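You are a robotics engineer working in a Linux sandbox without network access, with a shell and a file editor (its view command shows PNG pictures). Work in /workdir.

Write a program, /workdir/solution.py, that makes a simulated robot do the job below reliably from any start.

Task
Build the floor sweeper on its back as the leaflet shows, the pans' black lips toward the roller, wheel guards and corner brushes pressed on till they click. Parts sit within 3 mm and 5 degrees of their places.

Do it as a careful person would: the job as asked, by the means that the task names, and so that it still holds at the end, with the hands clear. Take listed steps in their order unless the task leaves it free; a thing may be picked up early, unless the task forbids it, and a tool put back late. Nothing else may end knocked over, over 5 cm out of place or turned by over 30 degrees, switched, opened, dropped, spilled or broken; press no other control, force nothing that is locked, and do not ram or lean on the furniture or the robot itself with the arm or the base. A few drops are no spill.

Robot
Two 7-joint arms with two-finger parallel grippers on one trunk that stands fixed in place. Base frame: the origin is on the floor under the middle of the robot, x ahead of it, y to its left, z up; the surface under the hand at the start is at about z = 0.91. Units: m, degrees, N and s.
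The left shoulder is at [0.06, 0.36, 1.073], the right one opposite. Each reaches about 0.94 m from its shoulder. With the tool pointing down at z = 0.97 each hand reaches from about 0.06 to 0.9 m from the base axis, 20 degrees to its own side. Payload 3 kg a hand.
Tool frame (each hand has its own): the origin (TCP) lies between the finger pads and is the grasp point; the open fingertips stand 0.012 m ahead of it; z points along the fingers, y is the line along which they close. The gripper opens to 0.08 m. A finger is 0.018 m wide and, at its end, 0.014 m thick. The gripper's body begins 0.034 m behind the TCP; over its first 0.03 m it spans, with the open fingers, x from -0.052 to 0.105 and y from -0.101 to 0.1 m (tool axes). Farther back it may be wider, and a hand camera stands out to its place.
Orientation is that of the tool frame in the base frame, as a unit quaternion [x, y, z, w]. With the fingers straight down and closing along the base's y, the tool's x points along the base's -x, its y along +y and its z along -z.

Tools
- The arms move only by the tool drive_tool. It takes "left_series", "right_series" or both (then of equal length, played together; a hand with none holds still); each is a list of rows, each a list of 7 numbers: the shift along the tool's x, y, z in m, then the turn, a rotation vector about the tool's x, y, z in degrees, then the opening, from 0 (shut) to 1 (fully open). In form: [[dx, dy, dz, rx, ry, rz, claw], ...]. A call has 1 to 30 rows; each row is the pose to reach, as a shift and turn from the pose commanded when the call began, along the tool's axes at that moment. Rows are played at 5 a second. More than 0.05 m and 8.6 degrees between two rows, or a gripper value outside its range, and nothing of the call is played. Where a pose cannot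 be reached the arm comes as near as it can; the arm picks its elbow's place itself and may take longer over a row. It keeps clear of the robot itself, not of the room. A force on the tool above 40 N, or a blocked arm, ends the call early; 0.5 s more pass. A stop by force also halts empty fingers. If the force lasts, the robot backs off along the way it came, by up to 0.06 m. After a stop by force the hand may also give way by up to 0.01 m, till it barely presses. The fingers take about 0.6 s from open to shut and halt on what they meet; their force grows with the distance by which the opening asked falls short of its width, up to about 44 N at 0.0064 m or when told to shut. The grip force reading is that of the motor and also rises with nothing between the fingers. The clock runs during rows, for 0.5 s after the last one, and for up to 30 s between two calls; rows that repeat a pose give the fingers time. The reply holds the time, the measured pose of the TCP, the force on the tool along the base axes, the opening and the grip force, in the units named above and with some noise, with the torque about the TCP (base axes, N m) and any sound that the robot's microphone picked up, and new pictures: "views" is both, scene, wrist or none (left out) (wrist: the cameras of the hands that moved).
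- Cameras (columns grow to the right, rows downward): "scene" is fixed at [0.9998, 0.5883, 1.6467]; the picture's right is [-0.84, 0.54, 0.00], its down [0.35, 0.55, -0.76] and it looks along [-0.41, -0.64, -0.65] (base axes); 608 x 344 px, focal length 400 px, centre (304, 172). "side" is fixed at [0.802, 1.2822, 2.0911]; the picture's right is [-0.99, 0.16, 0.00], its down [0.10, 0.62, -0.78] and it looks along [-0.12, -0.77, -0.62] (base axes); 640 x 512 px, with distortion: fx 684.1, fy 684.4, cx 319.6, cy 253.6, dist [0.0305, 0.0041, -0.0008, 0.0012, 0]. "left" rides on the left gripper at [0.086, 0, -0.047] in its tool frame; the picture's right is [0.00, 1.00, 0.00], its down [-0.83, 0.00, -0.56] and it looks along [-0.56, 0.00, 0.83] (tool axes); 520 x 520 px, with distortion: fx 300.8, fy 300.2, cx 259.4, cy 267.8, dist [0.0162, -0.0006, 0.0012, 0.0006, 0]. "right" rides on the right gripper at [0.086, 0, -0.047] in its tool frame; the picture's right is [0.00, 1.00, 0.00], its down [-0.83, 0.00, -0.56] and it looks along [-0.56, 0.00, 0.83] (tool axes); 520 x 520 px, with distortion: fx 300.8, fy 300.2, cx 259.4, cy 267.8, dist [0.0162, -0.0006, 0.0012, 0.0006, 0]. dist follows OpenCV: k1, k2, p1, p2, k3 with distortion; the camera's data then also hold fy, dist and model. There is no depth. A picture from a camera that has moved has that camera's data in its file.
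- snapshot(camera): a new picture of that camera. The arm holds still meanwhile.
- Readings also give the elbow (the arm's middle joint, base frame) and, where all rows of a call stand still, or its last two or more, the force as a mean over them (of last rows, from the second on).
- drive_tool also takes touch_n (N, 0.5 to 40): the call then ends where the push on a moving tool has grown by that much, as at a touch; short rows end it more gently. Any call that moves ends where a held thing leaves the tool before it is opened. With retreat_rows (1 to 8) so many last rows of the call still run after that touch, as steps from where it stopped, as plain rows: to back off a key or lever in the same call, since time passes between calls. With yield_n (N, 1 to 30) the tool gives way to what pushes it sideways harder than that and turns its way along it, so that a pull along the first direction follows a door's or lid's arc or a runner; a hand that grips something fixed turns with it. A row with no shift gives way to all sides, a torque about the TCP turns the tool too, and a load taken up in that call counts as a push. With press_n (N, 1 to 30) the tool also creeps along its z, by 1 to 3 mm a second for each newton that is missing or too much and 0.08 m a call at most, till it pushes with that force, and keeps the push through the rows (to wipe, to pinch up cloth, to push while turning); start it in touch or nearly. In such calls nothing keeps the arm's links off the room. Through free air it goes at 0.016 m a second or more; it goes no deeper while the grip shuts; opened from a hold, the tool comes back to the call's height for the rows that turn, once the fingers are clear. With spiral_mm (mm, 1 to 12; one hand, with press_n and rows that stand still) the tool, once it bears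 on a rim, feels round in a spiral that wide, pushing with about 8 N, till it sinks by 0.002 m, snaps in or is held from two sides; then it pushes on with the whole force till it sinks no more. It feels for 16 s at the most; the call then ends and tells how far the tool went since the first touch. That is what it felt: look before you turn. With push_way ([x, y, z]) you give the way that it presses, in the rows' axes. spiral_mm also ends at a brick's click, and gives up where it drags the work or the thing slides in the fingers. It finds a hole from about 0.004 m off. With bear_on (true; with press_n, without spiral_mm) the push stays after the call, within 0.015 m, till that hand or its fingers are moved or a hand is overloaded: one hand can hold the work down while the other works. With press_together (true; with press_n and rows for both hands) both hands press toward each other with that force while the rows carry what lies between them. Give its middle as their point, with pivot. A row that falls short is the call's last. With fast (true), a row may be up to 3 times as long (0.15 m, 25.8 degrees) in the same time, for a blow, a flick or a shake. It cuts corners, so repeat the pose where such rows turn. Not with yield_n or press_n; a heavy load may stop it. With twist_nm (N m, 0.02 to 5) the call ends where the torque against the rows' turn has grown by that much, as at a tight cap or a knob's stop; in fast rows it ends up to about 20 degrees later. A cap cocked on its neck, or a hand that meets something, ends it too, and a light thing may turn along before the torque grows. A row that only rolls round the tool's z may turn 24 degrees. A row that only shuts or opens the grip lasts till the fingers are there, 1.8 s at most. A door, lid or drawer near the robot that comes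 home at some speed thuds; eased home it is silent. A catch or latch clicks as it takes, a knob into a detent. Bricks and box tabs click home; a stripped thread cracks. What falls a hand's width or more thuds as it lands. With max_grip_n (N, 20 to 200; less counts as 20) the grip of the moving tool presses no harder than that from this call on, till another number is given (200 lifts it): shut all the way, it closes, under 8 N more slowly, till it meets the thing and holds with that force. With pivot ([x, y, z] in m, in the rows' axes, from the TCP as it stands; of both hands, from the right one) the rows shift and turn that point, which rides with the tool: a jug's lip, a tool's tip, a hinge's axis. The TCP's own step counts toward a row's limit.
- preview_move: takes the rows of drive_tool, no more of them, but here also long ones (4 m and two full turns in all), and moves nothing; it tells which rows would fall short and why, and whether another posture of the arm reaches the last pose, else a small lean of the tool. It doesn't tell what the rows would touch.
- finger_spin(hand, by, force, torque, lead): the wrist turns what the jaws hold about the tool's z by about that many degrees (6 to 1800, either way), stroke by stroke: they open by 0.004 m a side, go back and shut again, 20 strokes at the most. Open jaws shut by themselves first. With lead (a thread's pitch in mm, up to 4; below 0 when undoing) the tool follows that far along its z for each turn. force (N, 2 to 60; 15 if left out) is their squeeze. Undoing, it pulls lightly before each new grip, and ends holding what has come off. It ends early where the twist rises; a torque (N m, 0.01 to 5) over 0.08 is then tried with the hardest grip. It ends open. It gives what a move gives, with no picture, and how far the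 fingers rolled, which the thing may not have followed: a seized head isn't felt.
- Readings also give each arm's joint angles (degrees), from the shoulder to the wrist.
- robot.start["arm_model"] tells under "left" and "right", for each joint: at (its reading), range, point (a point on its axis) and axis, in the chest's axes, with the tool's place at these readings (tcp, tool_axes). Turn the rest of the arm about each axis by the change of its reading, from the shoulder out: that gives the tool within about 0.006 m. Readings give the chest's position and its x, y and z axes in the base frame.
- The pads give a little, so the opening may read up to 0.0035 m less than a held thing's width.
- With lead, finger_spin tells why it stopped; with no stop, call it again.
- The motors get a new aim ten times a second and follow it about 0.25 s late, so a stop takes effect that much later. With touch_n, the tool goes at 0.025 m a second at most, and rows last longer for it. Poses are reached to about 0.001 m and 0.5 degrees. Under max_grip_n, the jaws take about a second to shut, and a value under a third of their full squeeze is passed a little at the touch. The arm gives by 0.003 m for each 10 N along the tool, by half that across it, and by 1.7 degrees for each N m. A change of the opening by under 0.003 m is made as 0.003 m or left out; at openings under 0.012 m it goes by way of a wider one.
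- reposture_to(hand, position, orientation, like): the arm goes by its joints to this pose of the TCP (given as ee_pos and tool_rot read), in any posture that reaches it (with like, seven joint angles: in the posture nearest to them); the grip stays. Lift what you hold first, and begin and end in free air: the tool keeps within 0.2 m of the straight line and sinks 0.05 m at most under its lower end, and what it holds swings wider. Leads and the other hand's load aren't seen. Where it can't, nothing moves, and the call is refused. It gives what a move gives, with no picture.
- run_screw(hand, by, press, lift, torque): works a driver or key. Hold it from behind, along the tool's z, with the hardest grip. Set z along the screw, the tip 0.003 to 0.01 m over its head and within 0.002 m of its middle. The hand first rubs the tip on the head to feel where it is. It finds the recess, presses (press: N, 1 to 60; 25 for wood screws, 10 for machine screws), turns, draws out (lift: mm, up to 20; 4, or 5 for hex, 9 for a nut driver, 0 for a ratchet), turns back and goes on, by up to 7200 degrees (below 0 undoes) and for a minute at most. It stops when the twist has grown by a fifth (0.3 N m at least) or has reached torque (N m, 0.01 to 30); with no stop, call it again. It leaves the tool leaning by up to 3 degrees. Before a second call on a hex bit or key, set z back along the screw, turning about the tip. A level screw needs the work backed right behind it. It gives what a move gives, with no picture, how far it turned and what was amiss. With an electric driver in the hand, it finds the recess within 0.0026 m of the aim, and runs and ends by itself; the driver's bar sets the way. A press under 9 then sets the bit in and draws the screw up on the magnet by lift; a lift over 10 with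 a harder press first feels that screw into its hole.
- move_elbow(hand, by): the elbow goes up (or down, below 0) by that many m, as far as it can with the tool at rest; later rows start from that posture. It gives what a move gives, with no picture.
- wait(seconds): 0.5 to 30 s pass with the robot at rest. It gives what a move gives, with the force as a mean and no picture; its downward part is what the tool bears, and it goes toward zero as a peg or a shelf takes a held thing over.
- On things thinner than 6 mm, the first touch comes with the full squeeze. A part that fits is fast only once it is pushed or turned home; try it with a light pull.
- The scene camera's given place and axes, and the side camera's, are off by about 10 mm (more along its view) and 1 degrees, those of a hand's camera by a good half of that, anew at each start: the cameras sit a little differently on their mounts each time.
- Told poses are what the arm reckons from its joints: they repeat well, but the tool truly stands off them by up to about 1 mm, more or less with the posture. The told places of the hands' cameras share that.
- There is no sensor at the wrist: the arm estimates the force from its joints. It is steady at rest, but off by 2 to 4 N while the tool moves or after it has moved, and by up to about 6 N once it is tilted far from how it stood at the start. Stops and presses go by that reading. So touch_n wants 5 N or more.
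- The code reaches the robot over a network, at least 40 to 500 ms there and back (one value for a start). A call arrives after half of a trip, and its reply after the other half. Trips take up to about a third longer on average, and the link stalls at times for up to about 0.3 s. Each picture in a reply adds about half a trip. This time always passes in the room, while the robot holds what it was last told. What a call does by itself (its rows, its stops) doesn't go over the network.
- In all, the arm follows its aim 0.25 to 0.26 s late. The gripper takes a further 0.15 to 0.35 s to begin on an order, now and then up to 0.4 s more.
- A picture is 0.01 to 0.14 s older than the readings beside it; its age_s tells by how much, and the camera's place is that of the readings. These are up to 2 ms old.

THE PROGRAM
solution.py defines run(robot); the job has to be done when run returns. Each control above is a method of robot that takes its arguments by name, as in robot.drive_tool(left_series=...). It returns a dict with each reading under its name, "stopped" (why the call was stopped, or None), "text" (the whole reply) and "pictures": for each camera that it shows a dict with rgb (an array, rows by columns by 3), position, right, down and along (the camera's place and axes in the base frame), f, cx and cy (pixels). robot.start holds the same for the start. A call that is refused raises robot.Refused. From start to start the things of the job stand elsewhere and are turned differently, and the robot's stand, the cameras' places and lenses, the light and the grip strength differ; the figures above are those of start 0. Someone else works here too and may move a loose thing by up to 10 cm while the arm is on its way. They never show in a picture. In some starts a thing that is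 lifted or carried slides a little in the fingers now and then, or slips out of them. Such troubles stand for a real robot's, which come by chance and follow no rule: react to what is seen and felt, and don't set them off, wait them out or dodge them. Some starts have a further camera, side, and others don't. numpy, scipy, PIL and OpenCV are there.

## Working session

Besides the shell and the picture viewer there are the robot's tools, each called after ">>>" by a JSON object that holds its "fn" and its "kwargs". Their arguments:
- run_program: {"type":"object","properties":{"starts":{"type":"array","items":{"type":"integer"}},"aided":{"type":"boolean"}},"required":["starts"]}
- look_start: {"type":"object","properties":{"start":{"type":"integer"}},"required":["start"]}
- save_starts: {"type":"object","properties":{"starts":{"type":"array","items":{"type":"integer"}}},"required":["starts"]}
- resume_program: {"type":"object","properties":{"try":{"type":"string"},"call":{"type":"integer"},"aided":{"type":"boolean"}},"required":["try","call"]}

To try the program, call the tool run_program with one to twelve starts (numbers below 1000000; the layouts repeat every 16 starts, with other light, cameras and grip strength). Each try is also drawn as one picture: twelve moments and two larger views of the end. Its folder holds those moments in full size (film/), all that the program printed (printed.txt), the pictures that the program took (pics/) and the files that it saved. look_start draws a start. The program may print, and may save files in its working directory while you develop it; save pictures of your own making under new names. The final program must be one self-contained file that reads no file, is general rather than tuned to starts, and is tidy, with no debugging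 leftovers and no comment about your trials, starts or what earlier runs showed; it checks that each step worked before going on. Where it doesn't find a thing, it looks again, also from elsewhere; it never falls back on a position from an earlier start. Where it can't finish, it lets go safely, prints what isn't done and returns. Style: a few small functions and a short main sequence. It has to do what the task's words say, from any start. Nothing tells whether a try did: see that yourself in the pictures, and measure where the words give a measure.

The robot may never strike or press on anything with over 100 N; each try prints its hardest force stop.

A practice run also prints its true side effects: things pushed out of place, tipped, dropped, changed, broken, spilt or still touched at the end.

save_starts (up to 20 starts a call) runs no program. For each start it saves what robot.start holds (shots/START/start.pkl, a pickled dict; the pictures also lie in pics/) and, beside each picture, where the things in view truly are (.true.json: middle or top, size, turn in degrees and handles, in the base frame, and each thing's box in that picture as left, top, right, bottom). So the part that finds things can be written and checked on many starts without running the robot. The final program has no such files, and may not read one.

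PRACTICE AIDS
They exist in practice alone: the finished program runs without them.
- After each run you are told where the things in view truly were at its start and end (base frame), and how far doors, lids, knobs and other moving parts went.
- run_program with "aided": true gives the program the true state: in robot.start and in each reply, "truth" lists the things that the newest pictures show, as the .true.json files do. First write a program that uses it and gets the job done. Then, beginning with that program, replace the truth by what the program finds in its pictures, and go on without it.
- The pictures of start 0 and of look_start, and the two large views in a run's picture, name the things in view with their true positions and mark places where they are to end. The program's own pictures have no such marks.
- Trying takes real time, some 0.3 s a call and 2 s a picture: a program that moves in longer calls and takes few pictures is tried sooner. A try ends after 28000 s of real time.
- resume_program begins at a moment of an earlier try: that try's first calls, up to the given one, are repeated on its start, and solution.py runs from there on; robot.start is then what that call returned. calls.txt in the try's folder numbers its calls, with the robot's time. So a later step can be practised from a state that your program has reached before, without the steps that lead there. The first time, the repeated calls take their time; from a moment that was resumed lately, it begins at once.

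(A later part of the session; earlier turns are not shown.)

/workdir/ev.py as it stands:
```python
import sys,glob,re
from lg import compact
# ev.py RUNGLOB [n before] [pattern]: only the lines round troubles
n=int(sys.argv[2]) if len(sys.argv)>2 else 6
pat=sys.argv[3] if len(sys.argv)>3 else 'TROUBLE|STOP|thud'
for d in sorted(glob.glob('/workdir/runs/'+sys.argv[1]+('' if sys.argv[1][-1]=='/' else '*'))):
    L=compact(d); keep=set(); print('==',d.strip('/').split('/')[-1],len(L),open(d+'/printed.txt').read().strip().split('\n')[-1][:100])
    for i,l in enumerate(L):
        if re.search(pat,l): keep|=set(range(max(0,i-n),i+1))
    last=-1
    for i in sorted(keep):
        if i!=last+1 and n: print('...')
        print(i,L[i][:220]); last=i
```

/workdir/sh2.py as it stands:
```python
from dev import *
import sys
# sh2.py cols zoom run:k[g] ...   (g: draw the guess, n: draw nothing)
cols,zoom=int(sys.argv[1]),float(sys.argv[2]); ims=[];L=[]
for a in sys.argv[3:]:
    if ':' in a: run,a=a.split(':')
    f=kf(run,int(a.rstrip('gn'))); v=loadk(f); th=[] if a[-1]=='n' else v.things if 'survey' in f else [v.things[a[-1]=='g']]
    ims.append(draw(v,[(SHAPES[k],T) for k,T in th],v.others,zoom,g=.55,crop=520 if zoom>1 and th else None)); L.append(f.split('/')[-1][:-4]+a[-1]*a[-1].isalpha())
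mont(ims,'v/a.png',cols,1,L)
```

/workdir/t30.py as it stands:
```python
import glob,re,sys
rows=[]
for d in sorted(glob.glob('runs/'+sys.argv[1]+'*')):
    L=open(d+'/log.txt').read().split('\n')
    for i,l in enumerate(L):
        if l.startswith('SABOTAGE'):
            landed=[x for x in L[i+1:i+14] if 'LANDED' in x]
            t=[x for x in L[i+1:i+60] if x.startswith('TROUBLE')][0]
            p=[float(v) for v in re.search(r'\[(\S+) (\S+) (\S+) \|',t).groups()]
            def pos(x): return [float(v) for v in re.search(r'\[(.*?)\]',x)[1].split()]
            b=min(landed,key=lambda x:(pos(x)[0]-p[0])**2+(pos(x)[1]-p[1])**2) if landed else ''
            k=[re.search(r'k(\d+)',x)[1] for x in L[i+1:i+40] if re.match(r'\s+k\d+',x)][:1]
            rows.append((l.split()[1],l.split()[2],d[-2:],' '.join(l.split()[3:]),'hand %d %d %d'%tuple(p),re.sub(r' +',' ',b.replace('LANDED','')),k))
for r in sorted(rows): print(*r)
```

```bash
cd /workdir; python3 t30.py 020; python3 ev.py 020 0 'TROUBLE|SABOT|GAVE|^fallen|^release|unwound|stuck' | cut -c1-210 | head -150
```

```text
brush carry 65 8 11 hand 105 114 93  [ 18. 169. 12.] yaw -71.0 tilt 0 [0.91, 0.934] ['144']
brush carry 66 8 22 hand 307 161 94  [309. 198. 12.] yaw 7.0 tilt 0 [0.91, 0.934] ['281']
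brush carry 67 18 22 hand -36 135 96  [-56. 177. 16.] yaw -78.0 tilt 77 [0.898, 0.952] ['242']
brush carry 69 14 22 hand 79 -12 94  [35. 34. 55.] yaw 90.0 tilt 77 [0.943, 0.986] ['416']
brush carry 71 0 16 hand 226 164 94  [260. 178. 13.] yaw -147.0 tilt 0 [0.91, 0.934] ['397']
brush carry 71 6 9 hand 104 114 94  [121. 164. 15.] yaw 13.0 tilt 77 [0.903, 0.948] ['325']
brush carry 74 19 22 hand 131 -61 94  [251. -55. 12.] yaw -166.0 tilt 180 [0.91, 0.934] ['186']
brush carry 74 2 22 hand 10 140 94  [ 25. 171. 12.] yaw -31.0 tilt 0 [0.91, 0.934] ['164']
brush carry 77 10 22 hand 7 63 94  [ 27. 144. 12.] yaw 83.0 tilt 180 [0.91, 0.934] ['208']
comb carry 67 8 22 hand -77 33 91  [-193. 43. 26.] yaw -137.0 tilt 15 [0.91, 0.962] ['30']
comb carry 71 5 22 hand -122 67 88  [-212. 77. 4.] yaw -146.0 tilt 0 [0.91, 0.919] ['29']
comb carry 76 14 22 hand -79 13 89  [-117. 19. 44.] yaw -89.0 tilt 0 [0.95, 0.959] ['24']
comb carry 77 19 22 hand 13 28 93  [-45. 42. 33.] yaw 44.0 tilt 17 [0.914, 0.971] ['30']
guard carry 66 13 17 hand 105 0 93  [152. -12. 13.] yaw 47.0 tilt 151 [0.906, 0.941] ['116']
guard carry 69 0 9 hand 151 -8 92  [187. -14. 6.] yaw -129.0 tilt 0 [0.91, 0.924] ['346']
guard carry 69 2 22 hand 213 -24 94  [246. -27. 8.] yaw -140.0 tilt 0 [0.91, 0.924] ['368']
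guard carry 71 11 22 hand 105 -2 93  [105. 1. 47.] yaw -133.0 tilt 0 [0.95, 0.964] ['216']
guard carry 74 3 9 hand 115 1 93  [154. 11. 7.] yaw -135.0 tilt 0 [0.91, 0.924] ['142']
guard carry 75 18 22 hand 10 -13 93  [ 42. -25. 62.] yaw -130.0 tilt 3 [0.96, 0.984] ['155']
guard carry 76 11 22 hand 91 -18 93  [162. -32. 21.] yaw 78.0 tilt 166 [0.901, 0.961] ['136']
guard carry 77 18 22 hand -2 -4 93  [30. -9. 62.] yaw -135.0 tilt 3 [0.96, 0.984] ['152']
pan carry 64 14 22 hand -95 -37 125  [-1. 58. 27.] yaw -135.0 tilt 0 [0.914, 0.962] ['63']
pan carry 69 0 22 hand -228 31 123  [-264. 29. 24.] yaw -137.0 tilt 0 [0.91, 0.958] ['151']
pan carry 75 0 22 hand -216 41 123  [-247. 55. 23.] yaw -135.0 tilt 0 [0.91, 0.958] ['73']
pan carry 77 12 22 hand -123 -6 124  [-153. -58. 44.] yaw -140.0 tilt 33 [0.91, 0.998] ['62']
roller carry 65 4 22 hand -128 160 104  [-196. 95. 21.] yaw -110.0 tilt 135 [0.901, 0.96] ['55']
roller carry 69 9 22 hand -99 60 100  [-194. 85. 43.] yaw -161.0 tilt 33 [0.905, 1.002] ['95']
roller carry 71 0 22 hand -209 156 101  [-241. 192. 29.] yaw -115.0 tilt 63 [0.908, 0.968] ['53']
roller carry 75 2 22 hand -184 108 99  [-227. 125. 41.] yaw -134.0 tilt 14 [0.91, 0.991] ['40']
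roller carry 76 16 22 hand -55 44 98  [-39. 67. 46.] yaw -98.0 tilt 33 [0.902, 1.011] ['48']
wheel carry 64 1 22 hand 306 -115 119  [ 354. -135. 47.] yaw -139.0 tilt 53 [0.923, 0.996] ['184']
wheel carry 66 11 22 hand 197 85 117  [231. 98. 22.] yaw -135.0 tilt 8 [0.907, 0.961] ['94']
wheel carry 67 4 22 hand 290 11 120  [324. 15. 25.] yaw -136.0 tilt 13 [0.905, 0.963] ['142']
wheel carry 67 5 22 hand 304 110 119  [331. 130. 23.] yaw -137.0 tilt 26 [0.902, 0.966] ['180']
wheel carry 69 1 22 hand 317 -49 121  [372. -71. 51.] yaw -130.0 tilt 80 [0.927, 0.992] ['199']
wheel carry 69 7 22 hand 236 42 121  [306. 33. 18.] yaw -6.0 tilt 112 [0.894, 0.962] ['243']
wheel carry 71 16 22 hand 161 -14 119  [230. 3. 17.] yaw 48.0 tilt 106 [0.901, 0.958] ['122']
wheel carry 74 7 21 hand 212 71 119  [260. 74. 20.] yaw -126.0 tilt 51 [0.896, 0.967] ['91']
wheel carry 75 14 21 hand 129 -58 119  [165. -60. 28.] yaw -132.0 tilt 7 [0.912, 0.966] ['125']
wheel carry 76 17 22 hand 109 65 120  [147. 66. 29.] yaw -87.0 tilt 6 [0.912, 0.966] ['90']
== 020_start64 319 the sweeper is built
49 SABOTAGE pan carry 14 22
52 stuck [91.6 21.0 -25.6 | -14.46 -0.76 -61.17] clock: 338.6
53 TROUBLE the left arm was stopped on its way: the held thing left the tool [-95.1 -37.3 125.4 | -86.86 141.41 8.54] 0.0
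60 fallen pan [65, 66, 67, 68] round (-94, -39, 0) 0.24(-71, -13, 78) r81 0.23(-71, -2, 75) r157 0.22(-113, 3, 45) r81 0.22(-103, -5, 60) r-136 T [((0, 58, 28), 0)]
72 fallen pan [69, 70, 71, 72] round (-153, 22, 0) 0.32(-113, 33, 51) r-75 0.24(-100, 36, 66) r160 0.24(-102, 34, 62) r161 0.22(-129, 56, 58) r-78 T []
73 fallen pan [73, 74, 75, 76] round (-176, -60, 0) 0.19(-193, -40, 49) r74 0.18(-171, -8, 43) r23 0.18(-180, -9, 42) r23 0.18(-166, -17, 39) r-152 T [((-291, -35, 29), 90)]
74 fallen pan [77, 78, 79, 80] round (-116, -121, 0) 0.22(-105, -91, 59) r90 0.21(-94, -94, 60) r91 0.21(-80, -83, 62) r147 0.16(-92, -72, 62) r16 T []
75 fallen pan [81, 82, 83, 84] round (-34, -99, 0) 0.26(-47, -91, 56) r145 0.25(-56, -81, 55) r88 0.25(-50, -91, 51) r147 0.24(-72, -93, 56) r-98 T []
76 fallen pan [85, 86, 87, 88] round (-11, -17, 0) 0.26(-22, -41, 74) r90 0.24(-41, -51, 65) r101 0.24(-44, 20, 75) r159 0.22(-37, -55, 65) r99 T [((0, 58, 28), 0)]
77 fallen pan [89, 90, 91, 92] round (-71, 43, 0) 0.35(-68, 67, 62) r-150 0.32(-66, 67, 63) r-155 0.31(-73, 67, 62) r-152 0.26(-77, 41, 69) r161 T [((0, 58, 28), 0)]
78 TROUBLE no pan is to be seen [148.9 149.4 170.3 | 160.42 -58.95 28.66] 0.0143
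91 TROUBLE no pan is to be seen [-38.1 -144.4 170.1 | 171.34 -30.71 30.03] 0.014
104 TROUBLE no pan is to be seen [148.1 148.7 170.6 | 160.77 -58.69 28.40] 0.0143
118 TROUBLE no pan is to be seen [-38.8 -144.6 171.0 | 171.30 -30.11 30.34] 0.014
131 TROUBLE no pan is to be seen [148.7 149.7 170.0 | 160.55 -58.42 28.14] 0.0143
145 TROUBLE no pan is to be seen [-38.8 -144.7 169.6 | 171.41 -30.49 29.96] 0.014
146 GAVE UP pan
163 SABOTAGE wheel carry 1 22
168 stuck [57.8 -200.2 0.8 | -0.38 0.08 0.26] clock: 851.6
169 TROUBLE the left arm was stopped on its way: the held thing left the tool [306.0 -115.1 119.2 | 126.77 -127.35 -0.37] 0.0
179 fallen wheel [186, 187, 188, 189] round (305, -116, -1) 0.87(353, -135, 48) r47 0.63(353, -135, 48) r33 0.61(354, -135, 46) r58 0.57(352, -135, 50) r39 T [((354, -135, 48), 53), ((352, 22, 31), 11)]
185 release [-180.0 -50.0 24.1 | 0 0 150.00] [-180.1 -50.3 24.6 | -82.01 142.05 12.90]
187 TROUBLE the wheel had to be laid down anew [-188.6 -65.2 74.2 | -82.32 142.13 13.07] 0.055
192 fallen wheel [200, 201, 202, 203] round (-180, -50, 0) 0.87(-180, -49, 24) r0 0.38(-180, -50, 23) r36 0.37(-169, -52, 24) r0 0.34(-176, -46, 20) r44 T [((-179, -50, 24), 45), ((-105, -58, 32), 11)]
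== 020_start65 246 the sweeper is built
31 TROUBLE the roller is not where it was [-164.0 189.4 82.0 | 8.40 -150.54 -40.72] 0.0485
35 fallen roller [49, 50] round (-247, 220, 0) 0.28(-267, 251, 38) r0 0.26(-246, 211, 21) r0 0.25(-247, 216, 21) r0 0.14(-221, 232, 31) r0 T [((-248, 221, 30), 8)]
41 SABOTAGE roller carry 4 22
43 stuck [176.5 160.9 65.0 | -24.39 -0.60 -8.25] clock: 367.4
44 TROUBLE the left arm was stopped on its way: the held thing left the tool [-128.2 160.9 104.9 | 5.45 -156.78 -35.96] 0.0
49 fallen roller [57, 58, 59, 60] round (-188, 166, 0) 0.27(-234, 205, 22) r0 0.22(-223, 201, 29) r0 0.21(-220, 202, 23) r0 0.20(-222, 198, 30) r0 T [((-196, 95, 21), 135)]
162 SABOTAGE brush carry 8 11
167 stuck [-0.3 -0.4 0.4 | 0.02 -0.23 0.17] clock: 716.3
168 TROUBLE the left arm was stopped on its way: the held thing left the tool [105.4 114.8 93.1 | -109.27 142.86 0.13] 0.0
174 fallen brush [146, 147, 148, 149] round (106, 116, 0) 0.21(80, 105, 41) r9 0.20(86, 80, 55) r89 0.18(77, 109, 26) r94 0.15(111, 83, 61) r0 T [((192, 177, 12), 0), ((238, 131, 12), 0), ((18, 169, 12), 0)]
193 TROUBLE the brush is not where it was [238.9 128.2 77.0 | -3.74 -179.92 0.07] 0.0425
197 fallen brush [166, 167, 168, 169] round (239, 128, 1) 0.74(251, 183, 12) r0 0.27(198, 160, 35) r0 0.26(251, 179, 18) r80 0.24(250, 182, 3) r171 T [((194, 174, 13), 0), ((251, 183, 13), 0), ((107, 115, 44), 
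== 020_start66 319 the sweeper is built
90 SABOTAGE wheel carry 11 22
95 stuck [-27.7 -91.3 0.8 | -0.11 -5.34 0.52] clock: 501.1
96 TROUBLE the left arm was stopped on its way: the held thing left the tool [197.1 85.3 117.1 | -124.16 125.30 5.64] 0.0
103 fallen wheel [96, 97, 98, 99] round (197, 88, -1) 0.82(232, 99, 23) r0 0.70(233, 99, 23) r0 0.49(231, 99, 24) r40 0.42(229, 98, 23) r0 T [((231, 98, 23), 8)]
120 SABOTAGE guard carry 13 17
123 stuck [-0.3 0 -1.3 | -0.03 0.26 0.11] clock: 596.5
124 TROUBLE the left arm was stopped on its way: the held thing left the tool [105.9 0 93.5 | -0.17 -179.78 -0.04] 0.0
131 fallen guard [118, 119, 120, 121] round (106, -1, -1) 0.69(147, -12, 21) r0 0.68(147, -12, 21) r0 0.43(152, -10, 13) r3 0.38(153, -13, 24) r-2 T [((184, -19, 6), 0), ((152, -13, 13), 151)]
136 TROUBLE the fingers missed the guard [139.8 -12.2 33.9 | 179.17 2.07 14.80] 0.0
142 fallen guard [130, 131, 132, 133] round (147, -11, -1) 0.40(148, -12, 22) r0 0.34(154, -9, 12) r-4 0.33(173, -17, 16) r-2 0.29(148, -9, 13) r-3 T [((185, -18, 6), 0), ((152, -12, 13), 151)]
150 fallen guard [134, 135, 136, 137] round (88, 50, 0) 0.20(-108, 2, 47) r0 0.18(81, 3, 50) r0 0.16(107, -2, 47) r0 0.14(95, 7, 50) r1 T [((185, -18, 6), 0), ((152, -12, 13), 151)]
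151 fallen guard [138, 139, 140, 141] round (65, -32, 0) 0.17(81, 3, 55) r-7 0.17(112, -11, 58) r-3 0.17(103, 2, 53) r4 0.16(107, -1, 47) r0 T [((185, -18, 6), 0), ((152, -12, 13), 151)]
152 fallen guard [142, 143, 144, 145] round (124, -93, 0) 0.18(107, -1, 47) r0 0.14(145, -46, 40) r16 0.14(135, -56, 41) r17 0.13(153, -81, 23) r3 T [((185, -18, 6), 0), ((152, -12, 13), 151)]
153 fallen guard [146, 147, 148, 149] round (206, -72, -1) 0.55(190, -18, 11) r0 0.21(170, -31, 26) r-14 0.19(175, -26, 17) r-7 0.16(164, -36, 26) r-15 T [((185, -18, 6), 0), ((152, -12, 13), 151)]
154 fallen guard [150, 151, 152, 153] round (229, 10, -1) 0.42(186, -4, 13) r6 0.36(180, -4, 14) r6 0.28(179, -6, 22) r0 0.26(196, -18, 12) r-3 T [((185, -18, 6), 0), ((152, -12, 13), 151)]
155 fallen guard [154, 155, 156, 157] round (170, 71, -1) 0.20(153, 33, 36) r-15 0.17(162, 23, 35) r-16 0.15(107, -1, 47) r0 0.15(134, 44, 39) r17 T [((185, -18, 6), 0), ((152, -12, 13), 151)]
171 TROUBLE no guard is to be seen [105.4 -0.4 80.9 | 46.47 -173.43 0.43] 0.0
176 TROUBLE the hand did not get down to the guard: stopped in row 11 (left hand): the force on the tool changed by as much as was asked; the commanded pose now lies on the row's line, as far along as the tool 
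182 fallen guard [187, 188, 189, 190] round (172, -5, 0) 0.60(162, -13, 16) r0 0.43(168, -8, 6) r0 0.42(169, -11, 6) r0 0.31(165, -11, 7) r0 T [((105, -1, 47), 0), ((161, -13, 7), 180)]
187 TROUBLE the fingers missed the guard [161.4 -12.8 28.4 | -179.85 -3.76 -2.66] 0.0
192 fallen guard [199, 200, 201, 202] round (162, -13, 0) 0.47(163, -12, 11) r-2 0.43(169, -11, 6) r0 0.42(169, -7, 6) r0 0.31(155, -14, 18) r-7 T [((105, -1, 47), 0), ((161, -13, 7), 180)]
195 TROUBLE the guard is not where it was [167.1 -10.5 73.9 | 3.49 -179.88 0.34] 0.04
200 fallen guard [211, 212, 213, 214] round (167, -10, 0) 0.53(161, -12, 14) r0 0.42(169, -7, 6) r0 0.41(169, -10, 6) r0 0.40(168, -7, 7) r0 T [((105, -1, 47), 0), ((161, -13, 7), 180)]
203 TROUBLE the guard is not where it was [157.1 -12.3 81.6 | 179.66 3.62 0.20] 0.04
209 fallen guard [223, 224, 225, 226] round (162, -11, -1) 0.55(162, -12, 16) r0 0.41(169, -10, 6) r0 0.29(165, -10, 7) r0 0.28(168, -19, 7) r0 T [((106, 0, 47), 0), ((162, -12, 6), 180)]
214 TROUBLE the fingers missed the guard [162.5 -10.7 29.1 | 179.87 3.62 3.37] 0.0
220 fallen guard [235, 236, 237, 238] round (162, -12, 0) 0.46(162, -12, 10) r-2 0.42(169, -7, 6) r0 0.41(163, -13, 14) r0 0.39(169, -11, 6) r0 T [((105, -1, 47), 0), ((161, -13, 7), 180)]
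227 fallen guard [239, 240, 241, 242] round (103, 49, 0) 0.29(108, 6, 58) r5 0.28(103, 4, 61) r0 0.22(127, 98, 52) r17 0.17(106, 60, 59) r13 T [((105, -1, 47), 0), ((161, -13, 7), 180)]
228 fallen guard [243, 244, 245, 246] round (79, -32, 0) 0.32(106, -10, 61) r1 0.24(111, -13, 61) r-2 0.21(105, 6, 61) r0 0.15(132, -24, 51) r-20 T [((105, -1, 47), 0), ((161, -13, 7), 180)]
229 fallen guard [247, 248, 249, 250] round (138, -94, 0) 0.18(129, -41, 53) r-21 0.16(131, -54, 46) r21 0.15(137, -55, 42) r23 0.14(140, -66, 40) r16 T [((105, -1, 47), 0), ((161, -13, 7), 180)]
230 fallen guard [251, 252, 253, 254] round (221, -74, -1) 0.17(170, -73, 6) r0 0.15(171, -99, 6) r0 0.13(181, -95, 6) r0 0.12(175, -96, 6) r0 T [((105, -1, 47), 0), ((161, -13, 7), 180)]
231 fallen guard [255, 256, 257, 258] round (244, 8, -1) 0.13(201, -10, 7) r0 0.12(191, -5, 9) r1 0.11(199, -6, 6) r0 0.10(198, -1, 11) r3 T [((105, -1, 47), 0), ((161, -13, 7), 180)]
232 fallen guard [259, 260, 261, 262] round (186, 69, 0) 0.16(147, 31, 34) r-15 0.16(145, 32, 35) r-19 0.15(166, 47, 6) r0 0.14(147, 44, 31) r-10 T [((105, -1, 47), 0), ((161, -13, 7), 180)]
233 TROUBLE no guard is to be seen [149.3 107.6 170.0 | -168.12 -40.25 -29.69] 0.04
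234 GAVE UP guard
240 SABOTAGE brush carry 8 22
245 stuck [374.3 327.2 0.3 | 0.01 -0.02 71.16] clock: 1214.7
246 TROUBLE the right arm was stopped on its way: the held thing left the tool [307.9 161.3 94.3 | -179.88 -6.03 0.02] 0.0
252 fallen brush [283, 284, 285, 286] round (309, 163, -1) 0.65(309, 200, 11) r0 0.65(309, 200, 11) r0 0.35(311, 200, 11) r0 0.22(306, 196, 16) r76 T [((220, 150, 11), 0), ((309, 200, 11), 0), ((283, 127, 11), 
== 020_start67 357 the sweeper is built
8 SABOTAGE comb carry 8 22
10 stuck [145.0 33.7 24.7 | -0.14 0.41 0.52] clock: 189.9
11 TROUBLE the left arm was stopped on its way: the held thing left the tool [-77.2 33.7 91.5 | -0.79 -169.80 -0.14] 0.0
21 fallen comb [32, 33, 34, 35] round (-147, 35, 0) 0.85(-194, 44, 25) r178 0.85(-194, 44, 25) r178 0.83(-194, 44, 25) r178 0.83(-194, 44, 25) r178 T [((-193, 44, 26), 15)]
71 TROUBLE the pan does not go in [-0.6 58.9 72.4 | 0.39 -173.93 0.05] 0.0072
78 fallen pan [81, 82, 83, 84] round (-227, -64, 0) 0.87(-227, -64, 23) r0 0.84(-227, -64, 23) r0 0.84(-227, -64, 23) r0 0.71(-227, -64, 23) r0 T [((-227, -64, 24), 0), ((-211, 23, 24), 0)]
110 TROUBLE the pan does not go in [0.2 58.7 70.1 | -0.19 -173.14 -0.40] 0.0072
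115 fallen pan [119, 120, 121, 122] round (-200, 44, 0) 0.88(-217, 42, 23) r0 0.88(-217, 42, 23) r0 0.87(-217, 42, 23) r0 0.50(-217, 49, 23) r0 T [((-217, 42, 24), 0)]
133 SABOTAGE wheel carry 4 22
138 stuck [-69.3 -396.0 -0.7 | 0.38 0.10 1.34] clock: 792.9
139 TROUBLE the left arm was stopped on its way: the held thing left the tool [290.3 11.2 120.5 | -125.63 128.60 -0.50] 0.0
150 fallen wheel [144, 145, 146, 147] round (290, 11, 0) 0.81(322, 16, 25) r0 0.45(320, 16, 23) r26 0.42(319, 15, 24) r14 0.41(319, 15, 24) r0 T [((368, -51, 32), 11), ((323, 15, 24), 13), ((373, 100, 32), 11)]
189 SABOTAGE wheel carry 5 22
194 stuck [-167.6 -198.7 1.3 | -0.15 -11.12 1.86] clock: 965.5
195 TROUBLE the left arm was stopped on its way: the held thing left the tool [304.4 110.3 119.0 | -119.54 123.49 11.94] 0.0
204 fallen wheel [182, 183, 184, 185] round (305, 114, 0) 0.83(331, 131, 24) r0 0.50(332, 131, 24) r18 0.42(332, 131, 26) r67 0.39(337, 129, 24) r0 T [((331, 130, 24), 26)]
298 SABOTAGE brush carry 18 22
303 stuck [-48.8 -49.3 18.3 | -0.82 -0.37 -1.62] clock: 1294.4
304 TROUBLE the left arm was stopped on its way: the held thing left the tool [-36.1 135.4 96.7 | -83.18 139.07 15.12] 0.0
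307 fallen brush [244, 245, 246, 247] round (-35, 135, 1) 0.73(-56, 178, 17) r82 0.62(-56, 177, 18) r83 0.41(-55, 178, 12) r143 0.41(-52, 174, 10) r169 T [((105, 114, 45), 0), ((-55, 176, 16), 77)]
313 release [-30.0 203.5 20.5 | 0 51.37 172.51] [-30.0 209.9 30.0 | -90.84 -90.84 -52.27]
316 TROUBLE the brush had to be laid down anew [-32.2 162.0 89.6 | -90.73 -90.06 -51.53] 0.0432
319 fallen brush [258, 259, 260, 261] round (-35, 210, 1) 0.12(-73, 230, 41) r133 0.12(-76, 212, 10) r78 0.11(-74, 231, 34) r169 0.11(-79, 216, 25) r15 T [((-40, 112, 13), 180)]
326 TROUBLE no hand gets at the brush [-39.5 98.4 80.9 | -121.20 -123.10 -10.49] 0.0472
328 fallen brush [272, 273, 274, 275] round (-33, 109, 1) 0.75(-34, 114, 14) r178 0.74(-34, 113, 14) r177 0.73(-34, 113, 14) r177 0.73(-34, 114, 14) r179 T [((107, 114, 45), 0), ((-34, 113, 13), 180)]
335 release [-184.8 -38.5 53.0 | 38.45 143.48 74.70] [-185.4 -38.4 53.7 | -102.37 71.48 6.02]
337 TROUBLE the brush had to be laid down anew [-207.2 -77.6 81.6 | -102.26 71.29 5.91] 0.0424
339 fallen brush [286, 287, 288, 289] round (-182, -30, -1) 0.13(-128, -21, 63) r0 0.13(-144, -33, 33) r12 0.12(-153, -26, 15) r72 0.11(-150, -33, 12) r149 T [((-105, -115, 43), 0), ((-165, 45, 12), 0)]
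== 020_start69 481 the sweeper is built
2 TROUBLE no hand gets at the comb [-9.7 -106.0 170.3 | 136.31 -96.54 24.06] 0.08
9 fallen comb [28, 29, 30, 31] round (-253, 206, 0) 0.88(-253, 204, 3) r-164 0.88(-252, 203, 4) r85 0.88(-253, 205, 4) r0 0.88(-253, 205, 4) r0 T [((-253, 204, 4), 0)]
15 TROUBLE no hand gets at the comb [-161.9 213.4 72.8 | -168.99 -8.07 22.17] 0.018
20 fallen comb [40, 41, 42, 43] round (-257, 223, 0) 0.91(-256, 223, 4) r174 0.91(-256, 223, 4) r174 0.91(-256, 223, 4) r174 0.91(-256, 223, 4) r174 T [((-256, 223, 4), 0)]
21 TROUBLE no hand gets at the comb [-277.9 109.3 169.6 | -95.89 121.21 25.54] 0.08
28 fallen comb [51, 52, 53, 54] round (-257, 224, 0) 0.91(-257, 222, 4) r176 0.90(-257, 222, 4) r176 0.90(-257, 222, 4) r177 0.89(-257, 224, 4) r0 T [((-257, 223, 4), 0)]
29 TROUBLE no hand gets at the comb [-188.2 112.7 170.0 | -141.05 78.40 37.47] 0.018
34 fallen comb [62, 63, 64, 65] round (-256, 224, 0) 0.89(-257, 224, 3) r0 0.88(-257, 224, 3) r0 0.88(-257, 224, 3) r0 0.86(-257, 224, 3) r0 T [((-256, 223, 4), 0)]
35 TROUBLE no hand gets at the comb [-277.7 110.8 170.4 | -95.77 121.31 25.25] 0.08
42 fallen comb [73, 74, 75, 76] round (-257, 224, 1) 0.85(-257, 224, 4) r0 0.85(-257, 224, 4) r0 0.85(-257, 224, 4) r0 0.85(-257, 224, 4) r0 T [((-256, 223, 5), 0)]
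43 TROUBLE no hand gets at the comb [-187.8 113.6 170.5 | -140.67 78.48 37.91] 0.018
48 fallen comb [84, 85, 86, 87] round (-257, 224, 0) 0.89(-257, 224, 4) r0 0.89(-257, 224, 4) r0 0.89(-257, 224, 4) r0 0.89(-257, 224, 4) r0 T [((-256, 223, 4), 0)]
49 TROUBLE no hand gets at the comb [-278.0 110.8 170.4 | -95.66 121.28 25.71] 0.08
50 GAVE UP comb
56 SABOTAGE roller carry 9 22
58 stuck [129.8 60.7 11.3 | -5.18 0.32 -2.73] clock: 648.2
59 TROUBLE the left arm was stopped on its way: the held thing left the tool [-99.8 60.7 100.1 | 3.80 -174.27 -8.08] 0.0
66 fallen roller [97, 98, 99, 100] round (-131, 60, 1) 0.19(-171, 70, 37) r0 0.16(-175, 78, 44) r0 0.14(-163, 83, 38) r0 0.13(0, 2, 34) r0 T [((-194, 85, 44), 33)]
84 TROUBLE the roller is not where it was [267.7 -39.5 79.2 | 124.34 123.98 6.81] 0.049
95 fallen roller [120, 121, 122, 123] round (274, -40, 0) 0.30(274, -31, 33) r0 0.27(230, -27, 25) r0 0.26(273, -20, 31) r0 0.25(281, -49, 39) r0 T []
98 TROUBLE the roller is not where it was [-202.3 66.1 169.6 | -150.35 89.42 13.29] 0.0487
105 fallen roller [132, 133, 134, 135] round (-224, 93, 1) 0.64(-195, 85, 44) r0 0.63(-195, 85, 44) r0 0.60(-195, 85, 44) r0 0.29(-193, 89, 47) r0 T [((-194, 85, 44), 33)]
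121 SABOTAGE pan carry 0 22
124 stuck [228.8 -26.8 1.2 | -0.45 -0.34 -2.52] clock: 944.2
125 TROUBLE the left arm was stopped on its way: the held thing left the tool [-228.4 31.5 123.0 | -3.95 179.71 0.71] 0.0
133 fallen pan [153, 154, 155, 156] round (-228, 32, 0) 0.88(-264, 28, 23) r0 0.52(-256, 28, 23) r0 0.44(-263, 30, 23) r0 0.44(-263, 33, 19) r-156 T [((-237, -113, 24), 0), ((-263, 29, 24), 0)]
136 TROUBLE the pan is not where it was [-263.4 27.3 103.5 | -179.73 -4.10 0] 0.0139
144 fallen pan [165, 166, 167, 168] round (-264, 28, 1) 0.91(-259, -26, 23) r0 0.40(-259, -22, 24) r0 0.35(-259, -24, 21) r156 0.35(-258, -20, 24) r0 T [((-237, -113, 24), 0), ((-258, -25, 25), 0)]
172 SABOTAGE wheel carry 1 22
177 stuck [-8.1 -423.5 -1.4 | -0.07 0.28 -7.23] clock: 1179.2
178 TROUBLE the left arm was stopped on its way: the held thing left the tool [317.8 -49.7 121.6 | 134.90 -118.85 0.18] 0.0
188 fallen wheel [201, 202, 203, 204] round (318, -50, 2) 0.85(372, -70, 50) r61 0.58(372, -70, 49) r85 0.56(373, -68, 46) r66 0.47(370, -69, 45) r64 T [((372, -71, 52), 80), ((356, 26, 34), 11)]
194 release [239.9 190.0 31.1 | 0 0 -150.00] [240.0 189.9 31.2 | -138.31 79.86 39.00]
196 TROUBLE the wheel had to be laid down anew [254.7 165.1 74.4 | -138.37 79.75 38.98] 0.0546
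207 fallen wheel [215, 216, 217, 218] round (240, 190, 1) 0.89(242, 190, 24) r0 0.89(242, 190, 24) r0 0.55(241, 192, 25) r0 0.47(239, 193, 25) r0 T [((242, 190, 25), 45), ((346, 102, 33), 11), ((336, 177, 33), 
235 SABOTAGE wheel carry 7 22
240 stuck [16.6 -130.7 0.2 | -0.13 -0.09 -4.21] clock: 1424.7
241 TROUBLE the left arm was stopped on its way: the held thing left the tool [236.5 42.0 121.2 | 131.69 -122.36 0.07] 0.0
251 fallen wheel [245, 246, 247, 248] round (236, 42, 1) 0.32(294, 39, 22) r71 0.31(290, 42, 26) r32 0.31(292, 37, 22) r53 0.31(293, 34, 27) r36 T [((306, 34, 19), 112)]
261 fallen wheel [249, 250, 251, 252] round (172, 97, 1) 0.25(153, 81, 16) r73 0.25(165, 52, 17) r45 0.24(162, 46, 27) r41 0.24(177, 43, 14) r77 T [((306, 34, 19), 112)]
262 fallen wheel [253, 254, 255, 256] round (156, 14, 1) 0.36(173, 34, 21) r17 0.33(179, 32, 19) r67 0.29(177, 41, 13) r61 0.28(162, 34, 20) r77 T []
263 fallen wheel [257, 258, 259, 260] round (221, -42, 1) 0.29(188, -72, 17) r41 0.27(198, -70, 16) r64 0.27(265, -6, 22) r75 0.25(225, -62, 15) r65 T [((306, 34, 19), 112)]Traceback (most recent call last):
  File "/workdir/ev.py", line 13, in <module>
    print(i,L[i][:220]); last=i
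    ~~~~~^^^^^^^^^^^^^^
BrokenPipeError: [Errno 32] Broken pipe
```

```bash
cd /workdir; python3 lg.py 020_start69/ 0 22; grep -m1 '^views' runs/020_start69/log.txt | cut -c1-1500; python3 lg.py 020_start67/ 0 125 | cut -c1-150
```

```text
== 020_start69
cal right [-0.4 2.3 -9.2 | 0.08 -0.53 0.22] [581.6 -2.2 910.0 | 0 0 -139.61] [0.18 0.23 0.2  0.35 0.21 0.19] [0.95, 0.9, 0.93, 0.93, 0.94, 0.93]
cal left [6.0 -5.1 -11.4 | 0.09 0.40 -0.17] [581.0 -2.5 910.0 | 0 0 -139.63] [0.11 0.09 0.11 0.21 0.25 0.14 0.11] [0.94, 0.89, 0.92, 0.91, 0.93, 0.96, 0.95]
TROUBLE no hand gets at the comb [-9.7 -106.0 170.3 | 136.31 -96.54 24.06] 0.08
  k26 find .94/.94 [0 0.1 0.2 | 0.02 0.03 0.03] T[ 0 0 -1]
review cradle 0.8449 [-0.9 -0.3 0.1 | 0 -0.10 0.02]
review roller 0.7687 [0.1 0.1 -0.2 | 0 0.15 0.06]
review brush 0.7893 [-2.1 0.8 0 | -0.01 0.01 -3.00]
review brush 0.8938 [-0.4 0.6 0 | 0.01 -0.01 6.00]
review brush 0.9419 [-1.1 1.2 0 | -0.01 -0.01 4.50]
fallen comb [28, 29, 30, 31] round (-253, 206, 0) 0.88(-253, 204, 3) r-164 0.88(-252, 203, 4) r85 0.88(-253, 205, 4) r0 0.88(-253, 205, 4) r0 T [((-253, 204, 4), 0)]
plan comb right 21.6628 11.5 [1.4 15.0 0.1 | 11.97 -1.05 -9.96] [80.0 0 19.9 | 178.46 0 -23.49] [105.5 30.0 40.0 | 0 0 0] -10
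  k36 locate .84 [-1.4 0.3 0 | 0 -0.01 0.02] T[ 1 -1 -1]
reached [-0.3 -0.6 0 | -0.05 0.02 0.36] False
plan comb right 16.2043 11.5 [0 1.0 0.1 | 0 -15.69 179.32] [-80.0 0 19.9 | 0 165.00 0] [105.5 30.0 40.0 | 0 0 180.00] 0
  k37 locate .97 [-1.0 4.1 0.1 | 0.01 -0.04 -1.12] T[ 1 0 -1]
TROUBLE no hand gets at the comb [-161.9 213.4 72.8 | -168.99 -8.07 22.17] 0.018
  k38 find .95/.95 [-0.7 -0.2 -0.2 | 0.03 -0.04 0] T[ 1 0 -1]
review cradle 0.8695 [0.3 0.1 0.1 | 0 -0.11 -0.02]
review roller 0.7852 [0.2 0.3 0 | 0 0.09 -0.14]
review brush 0.8475 [1.1 -1.0 0 | -0.02 -0.03 0]
fallen comb [40, 41, 42, 43] round (-257, 223, 0) 0.91(-256, 223, 4) r174 0.91(-256, 223, 4) r174 0.91(-256, 223, 4) r174 0.91(-256, 223, 4) r174 T [((-256, 223, 4), 0)]
TROUBLE no hand gets at the comb [-277.9 109.3 169.6 | -95.89 121.21 25.54] 0.08
views 26 [('leaflet', '[104.0 242.5 0.0 | 0.00 0.00 4.02]'), ('bottle', '[-290.7 290.1 0.0 | 0.00 0.00 0.02]')]
== 020_start67
cal right [0.4 -0.5 2.1 | -0.03 0.16 -0.15] [634.4 0.2 910.0 | 0 0 -136.87] [0.16 0.19 0.19 0.12 0.12 0.13] [0.91, 0.88, 0.92, 0.9, 0.94, 0.95]
cal left [-6.2 -3.4 13.1 | -0.10 0.36 0.45] [634.7 0.7 910.0 | 0 0 -136.74] [0.26 0.33 0.24 0.27 0.23 0.2  0.23] [0.91, 0.88, 0.92, 0.92, 0.92, 0.94, 
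plan comb left 10.9339 11.5 [0 0 0 | 0 0 180.00] [-70.0 0 19.4 | -179.32 0 -15.69] [0 0 4.0 | 0 0 180.00] 0
  k26 locate .84 [0.8 -1.3 0 | 0 0.01 0.08] T[ 0 -1 -1]
reached [-0.1 -0.2 0.1 | 0.12 -0.23 0] False
gripped comb 0.0108 37.4 [0 -0.3 0.5 | 0.12 -0.23 0]
  k28 hold .17/.77/.90 [0 -0.7 1.7 | -0.01 0.03 0.14] T[-2 1 -2]
SLID [0 -0.7 1.7 | -0.01 0.03 0.14]
SABOTAGE comb carry 8 22
   LANDED [-193.   43.   26.] yaw -137.0 tilt 15 [0.91, 0.962]
stuck [145.0 33.7 24.7 | -0.14 0.41 0.52] clock: 189.9
TROUBLE the left arm was stopped on its way: the held thing left the tool [-77.2 33.7 91.5 | -0.79 -169.80 -0.14] 0.0
  k30 find .93/.93 [0 -0.6 -0.1 | -0.01 0.03 0.02] T[0 0 0]
review wheel 0.8709 [-0.2 -3.2 -0.1 | 0.01 0 -0.96]
review wheel 0.9405 [-0.2 -2.8 0 | 0.01 0 -0.09]
review cradle 0.8794 [-1.2 -1.0 0 | -0.02 0.01 -0.16]
review roller 0.8978 [-0.4 -1.4 0.1 | 0 0.05 0.19]
review pan 0.8773 [0 -0.8 -0.1 | 0 -0.14 -0.52]
review brush 0.9125 [0.4 0 0 | 0 0.01 0]
review brush 0.9209 [-1.0 1.8 0 | 0.01 0 0]
review brush 0.8399 [-0.2 2.5 -0.1 | 0.01 0 -4.50]
fallen comb [32, 33, 34, 35] round (-147, 35, 0) 0.85(-194, 44, 25) r178 0.85(-194, 44, 25) r178 0.83(-194, 44, 25) r178 0.83(-194, 44, 25) r178 T [((
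plan comb left 5.4231 11.5 [0 0 0 | 0 0 0] [-50.0 0 14.2 | 0 175.00 0] [0 0 4.0 | 0 0 0] 0
  k41 locate .74 [-1.0 -0.1 0.4 | 0.02 0.10 -0.01] T[ 0 0 -4]
reached [0.2 0.2 0.5 | -0.11 -0.14 0.06] False
gripped comb 0.0108 37.5 [0.1 0.1 0.2 | -0.01 -0.10 0.07]
  k42 hold .91/.90/.90 [-0.6 0.8 -0.1 | 0 -0.09 0.05] T[ 2 0 -4]
  k45 hold .55/.62/.68 [-0.7 0.5 -0.1 | 0 -0.09 -0.10] T[ 1 0 -3]
  k48 foll .67 [0.3 0.3 -0.3 | -0.10 0.08 -0.06] T[0 0 0]
down [-0.1 0.4 3.9 | -0.03 -0.38 -0.21] [1.2, 0.5, 2.5] [0.14, 0.25, -0.04]
spiral [-1.7 2.0 2.9 | 0.30 -0.04 0.78] 0.0108
  k49 foll .67 [-1.6 1.8 0 | -0.15 -0.16 0.71] T[ 0 -1 0]
  k50 judge .38/.35 [0.3 0.5 1.4 | -0.06 -0.16 0.02] T[-1 -1 -2]
seat comb 0.38 True
plan roller left 8.1552 41.5 [0 0 0 | 0 -49.61 173.03] [-60.0 0 4.7 | -179.83 0 -7.85] [0 0 34.5 | 0 0 180.00] 0
  k52 locate .69 [0.5 1.3 0.1 | 0 -0.06 0.14] T[ 0 -2 0]
  k53 locate .79 [-0.9 -0.6 0.3 | 0 -0.04 -0.11] T[ 1 -1 -1]
plan roller left 8.5801 41.5 [0 0 0 | 0 -46.59 173.87] [-60.0 0 6.9 | 0 170.00 0] [0 0 34.5 | 0 0 0] 0
  k54 locate .72 [1.2 0.3 0 | 0 -0.04 -0.08] T[ 0 -2 -1]
  k55 locate .81 [-0.1 -0.5 0.1 | 0 -0.19 -0.05] T[ 0 -1 -1]
reached [-0.2 0.7 -0.5 | -0.03 -0.03 -0.08] False
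gripped roller 0.0404 36.2 [-0.2 0.8 -0.3 | -0.03 -0.03 -0.08]
  k56 foll .78 [0.3 0 0 | 0.09 -0.04 0.01] T[ 0 -1 0]
down [0 0.2 1.3 | 0.06 0.02 -0.08] [0.4, 1.2, 1.5] [0.15, 0.15, 0.03]
  k57 foll .90 [-0.5 0.1 0.1 | 0.04 -0.02 -0.27] T[-1 -1 0]
  k59 judge .56/.80 [-7.7 0.4 1.7 | 0 -0.12 -0.28] T[ 6 -1 -1]
seat roller 0.8 False
  k60 foll .92 [-1.1 -0.4 0.2 | 0.09 0.14 0.02] T[ 0 -1 0]
  k61 judge .66/.74 [0.2 1.2 1.7 | 0 0.14 0.42] T[-1 -1 -1]
seat roller 0.66 True
plan pan left 0.8459 7.5 [0 0 0 | 0 0 0] [0 0 49.5 | 0 180.00 0] [0 58.5 4.0 | 0 0 0] 0
  k63 locate .90 [-0.5 0.7 -0.1 | -0.06 0.12 -0.03] T[ 1 -1 0]
reached [0.2 -0.5 0.3 | 0.01 0.14 -0.04] False
gripped pan 0.0072 37.0 [0.4 -0.5 0.3 | 0.17 0.09 -0.04]
  k66 hold .07/.24/.41 [5.1 0.4 -0.7 | -0.02 -5.81 0.17] T[ 0 -1 1]
SLID [5.1 0.4 -0.7 | -0.02 -5.81 0.17]
  k68 hold .33/.44/.44 [0.5 -0.1 0.8 | 0.01 0.06 0.19] T[ 0 0 -2]
  k70 foll .84 [0.4 0.7 0.2 | 0.09 -0.05 -0.02] T[ 0 -1 -1]
down [-0.3 -1.1 28.0 | 0.39 0.12 0.20] [-1.7, -0.6, 1.4] [0.24, -0.19, 0]
spiral [-0.4 0 19.3 | -0.02 2.14 0.37] 0.0072
spiral [-0.3 -0.4 18.9 | 0.13 2.21 0.36] 0.0072
short [-1.2 -0.8 5.2 | -0.02 0.25 -0.84]
  k71 hold .26/.32/.34 [-1.2 -0.1 0 | 0.01 -0.04 0.17] T[ 0 1 -1]
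  k74 foll .78 [-0.6 0.7 0.1 | 0.05 0 0.16] T[ 0 -1 -1]
down [-0.1 1.0 19.1 | 0.20 0.67 0.16] [-1.2, 1.5, 2.2] [-0.06, -0.08, -0.01]
spiral [1.1 0.4 18.3 | 0.23 0.16 -0.10] 0.0072
short [0.4 0.1 4.8 | 0.25 -0.75 0.10]
  k76 hold .07/.34/.31 [-0.4 -0.5 10.0 | -0.01 -0.02 0.26] T[ -2 0 -10]
  k78 foll .73 [-3.7 1.0 -0.1 | 0.06 0.09 0.01] T[ 0 -1 -1]
down [0 0.2 18.7 | 0.15 0.34 -0.07] [-0.1, 0.4, 2.4] [0.0, -0.03, 0.07]
spiral [-0.4 0.3 18.2 | -0.02 0.16 0.26] 0.0072
TROUBLE the pan does not go in [-0.6 58.9 72.4 | 0.39 -173.93 0.05] 0.0072
short [1.5 1.7 4.2 | 0.19 -0.27 0.51]
down [-0.1 0.3 1.0 | -0.27 -0.12 0.41] [-1.7, -0.2, 4.3] [0.05, -0.07, -0.03]
  k80 find .05/.95 [-0.5 1.5 -0.2 | -0.12 -0.02 -0.04] T[ 0 -1 0]
review pan 0.7706 [-0.6 -0.8 0.2 | 0.06 0.25 -0.32]
review brush 0.9637 [-0.1 -1.3 0 | -0.01 0.01 -3.00]
review brush 0.7182 [-0.9 1.0 0 | 0 -0.01 -6.00]
fallen pan [81, 82, 83, 84] round (-227, -64, 0) 0.87(-227, -64, 23) r0 0.84(-227, -64, 23) r0 0.84(-227, -64, 23) r0 0.71(-227, -64, 23) r0 T [((-227
plan pan left 1.1805 7.5 [0 0 0 | 0 0 0] [0 0 49.5 | -180.00 0 0] [0 -58.5 4.0 | 0 0 180.00] 0
  k90 locate .89 [-0.2 0.1 0.1 | 0.02 -0.23 -0.05] T[ 0 -1 0]
reached [-0.3 0 0.2 | 0.06 0.12 -0.04] False
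gripped pan 0.0072 37.3 [-0.3 -0.1 -0.2 | 0.16 0.17 -0.04]
  k92 hold .22/.68/.63 [-0.7 -1.8 -6.7 | 0.02 -0.02 0.26] T[ 1 -1 -1]
SLID [-0.7 -1.8 -6.7 | 0.02 -0.02 0.26]
  k95 hold .53/.66/.72 [0 -1.7 -1.1 | 0.02 0.02 0.04] T[0 1 0]
  k97 foll .88 [0 -0.5 0 | -0.02 -0.04 0.12] T[0 0 0]
down [0.1 0.2 1.5 | -0.07 -0.05 0.03] [-0.9, -0.5, 2.3] [0.23, 0.06, 0.04]
  k98 foll .81 [-2.0 -0.1 -0.1 | -0.15 0.11 -0.16] T[ 0 -1 0]
  k99 judge .83/.83 [0.6 0.3 0.8 | 0.09 -0.07 0.20] T[-1 1 -1]
seat pan 0.83 True
plan pan left 0.7779 7.5 [0 0 0 | 0 0 0] [0 0 49.5 | 0 180.00 0] [0 58.5 4.0 | 0 0 0] 0
  k101 locate .92 [-2.1 0.8 -0.1 | -0.06 0.05 -0.33] T[ 0 -1 0]
reached [-0.2 0 0.5 | -0.02 -0.02 0.04] False
gripped pan 0.0072 36.8 [-0.2 0 0.2 | -0.12 -0.06 0.04]
  k104 hold .07/.22/.54 [5.3 0.3 2.1 | 0 -5.50 -0.02] T[-1 0 -1]
SLID [5.3 0.3 2.1 | 0 -5.50 -0.02]
  k106 hold .35/.46/.50 [0.2 -0.2 1.4 | 0 0.02 0.12] T[ 0 0 -2]
  k108 foll .81 [0.4 0.3 0.5 | 0.05 -0.07 0] T[ 0 -1 -1]
down [0.5 -0.6 27.4 | 0.06 0.55 0.13] [-2.9, 1.6, 2.2] [0.03, -0.29, -0.03]
spiral [-3.5 -0.2 19.0 | 1.18 3.45 0.41] 0.0072
  k109 hold .32/.36/.41 [-0.8 0.6 0 | -0.02 -0.03 0.12] T[-1 0 -1]
  k112 foll .79 [-0.8 0.8 0.1 | 0.06 -0.04 0.51] T[ 1 -1 -1]
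down [-0.4 1.7 22.3 | -0.09 0.62 -0.02] [-0.6, 0.3, 4.2] [0.11, -0.04, -0.02]
spiral [0 1.8 18.7 | 0.29 1.84 0.62] 0.0072
  k114 hold .04/.38/.37 [0 1.1 9.0 | 0.01 0 0.09] T[ -2 -1 -11]
SLID [0 1.1 9.0 | 0.01 0 0.09]
  k116 foll .75 [-3.3 2.3 0 | 0.10 0.02 0.39] T[ 0 -1 -1]
down [0.1 0.4 30.3 | 0.21 0.34 -0.02] [-1.7, 0.3, 1.6] [0.17, -0.14, -0.08]
spiral [-0.1 0.4 27.6 | 0.26 1.43 -0.13] 0.0072
TROUBLE the pan does not go in [0.2 58.7 70.1 | -0.19 -173.14 -0.40] 0.0072
short [-2.1 -0.9 5.9 | 0.01 0.10 -0.10]
down [-0.1 -0.5 64.2 | -0.51 0.06 0.12] [-2.5, 0.4, 0.9] [0.18, -0.17, 0]
  k117 find .92/.25 [-4.8 -12.4 -0.3 | 0 0.04 2.20] T[ 1 -1 -1]
review brush 0.9083 [-1.1 -0.3 0 | 0 0.01 6.00]
fallen pan [119, 120, 121, 122] round (-200, 44, 0) 0.88(-217, 42, 23) r0 0.88(-217, 42, 23) r0 0.87(-217, 42, 23) r0 0.50(-217, 49, 23) r0 T [((-217,
plan pan left 1.5633 7.5 [0 0 0 | 0 0 0] [0 0 49.5 | -180.00 0 0] [0 58.5 4.0 | 0 0 0] 0
  k128 locate .83 [0.1 0 0 | 0.01 0.05 -0.03] T[ 0 -1 0]
reached [-0.5 -0.1 -0.6 | 0.08 0.17 0.07] False
gripped pan 0.0072 37.0 [-0.2 -0.2 -0.8 | 0.06 -0.35 0.18]
  k129 hold .92/.94/.94 [-0.3 -1.2 0.3 | 0.04 0 0.16] T[0 0 1]
  k133 hold .58/.73/.72 [-0.3 -1.2 -2.1 | 0.01 0.06 0.09] T[0 0 0]
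SLID [-0.3 -1.2 -2.1 | 0.01 0.06 0.09]
  k135 foll .87 [0 0.1 0 | 0.01 0.01 0.19] T[ 1 -1 -1]
down [0.1 0.9 0 | 0.09 -0.19 0.34] [1.4, 0.6, 5.8] [0.11, 0.15, 0.04]
```

```bash
cd /workdir; export OMP_NUM_THREADS=1; python3 sh2.py 4 1 020_start67:64 66 68 71 102 104 106 109; ls runs/020_start69/film | head -3
```

```text
00_0s.png
01_61s.png
02_113s.png
```

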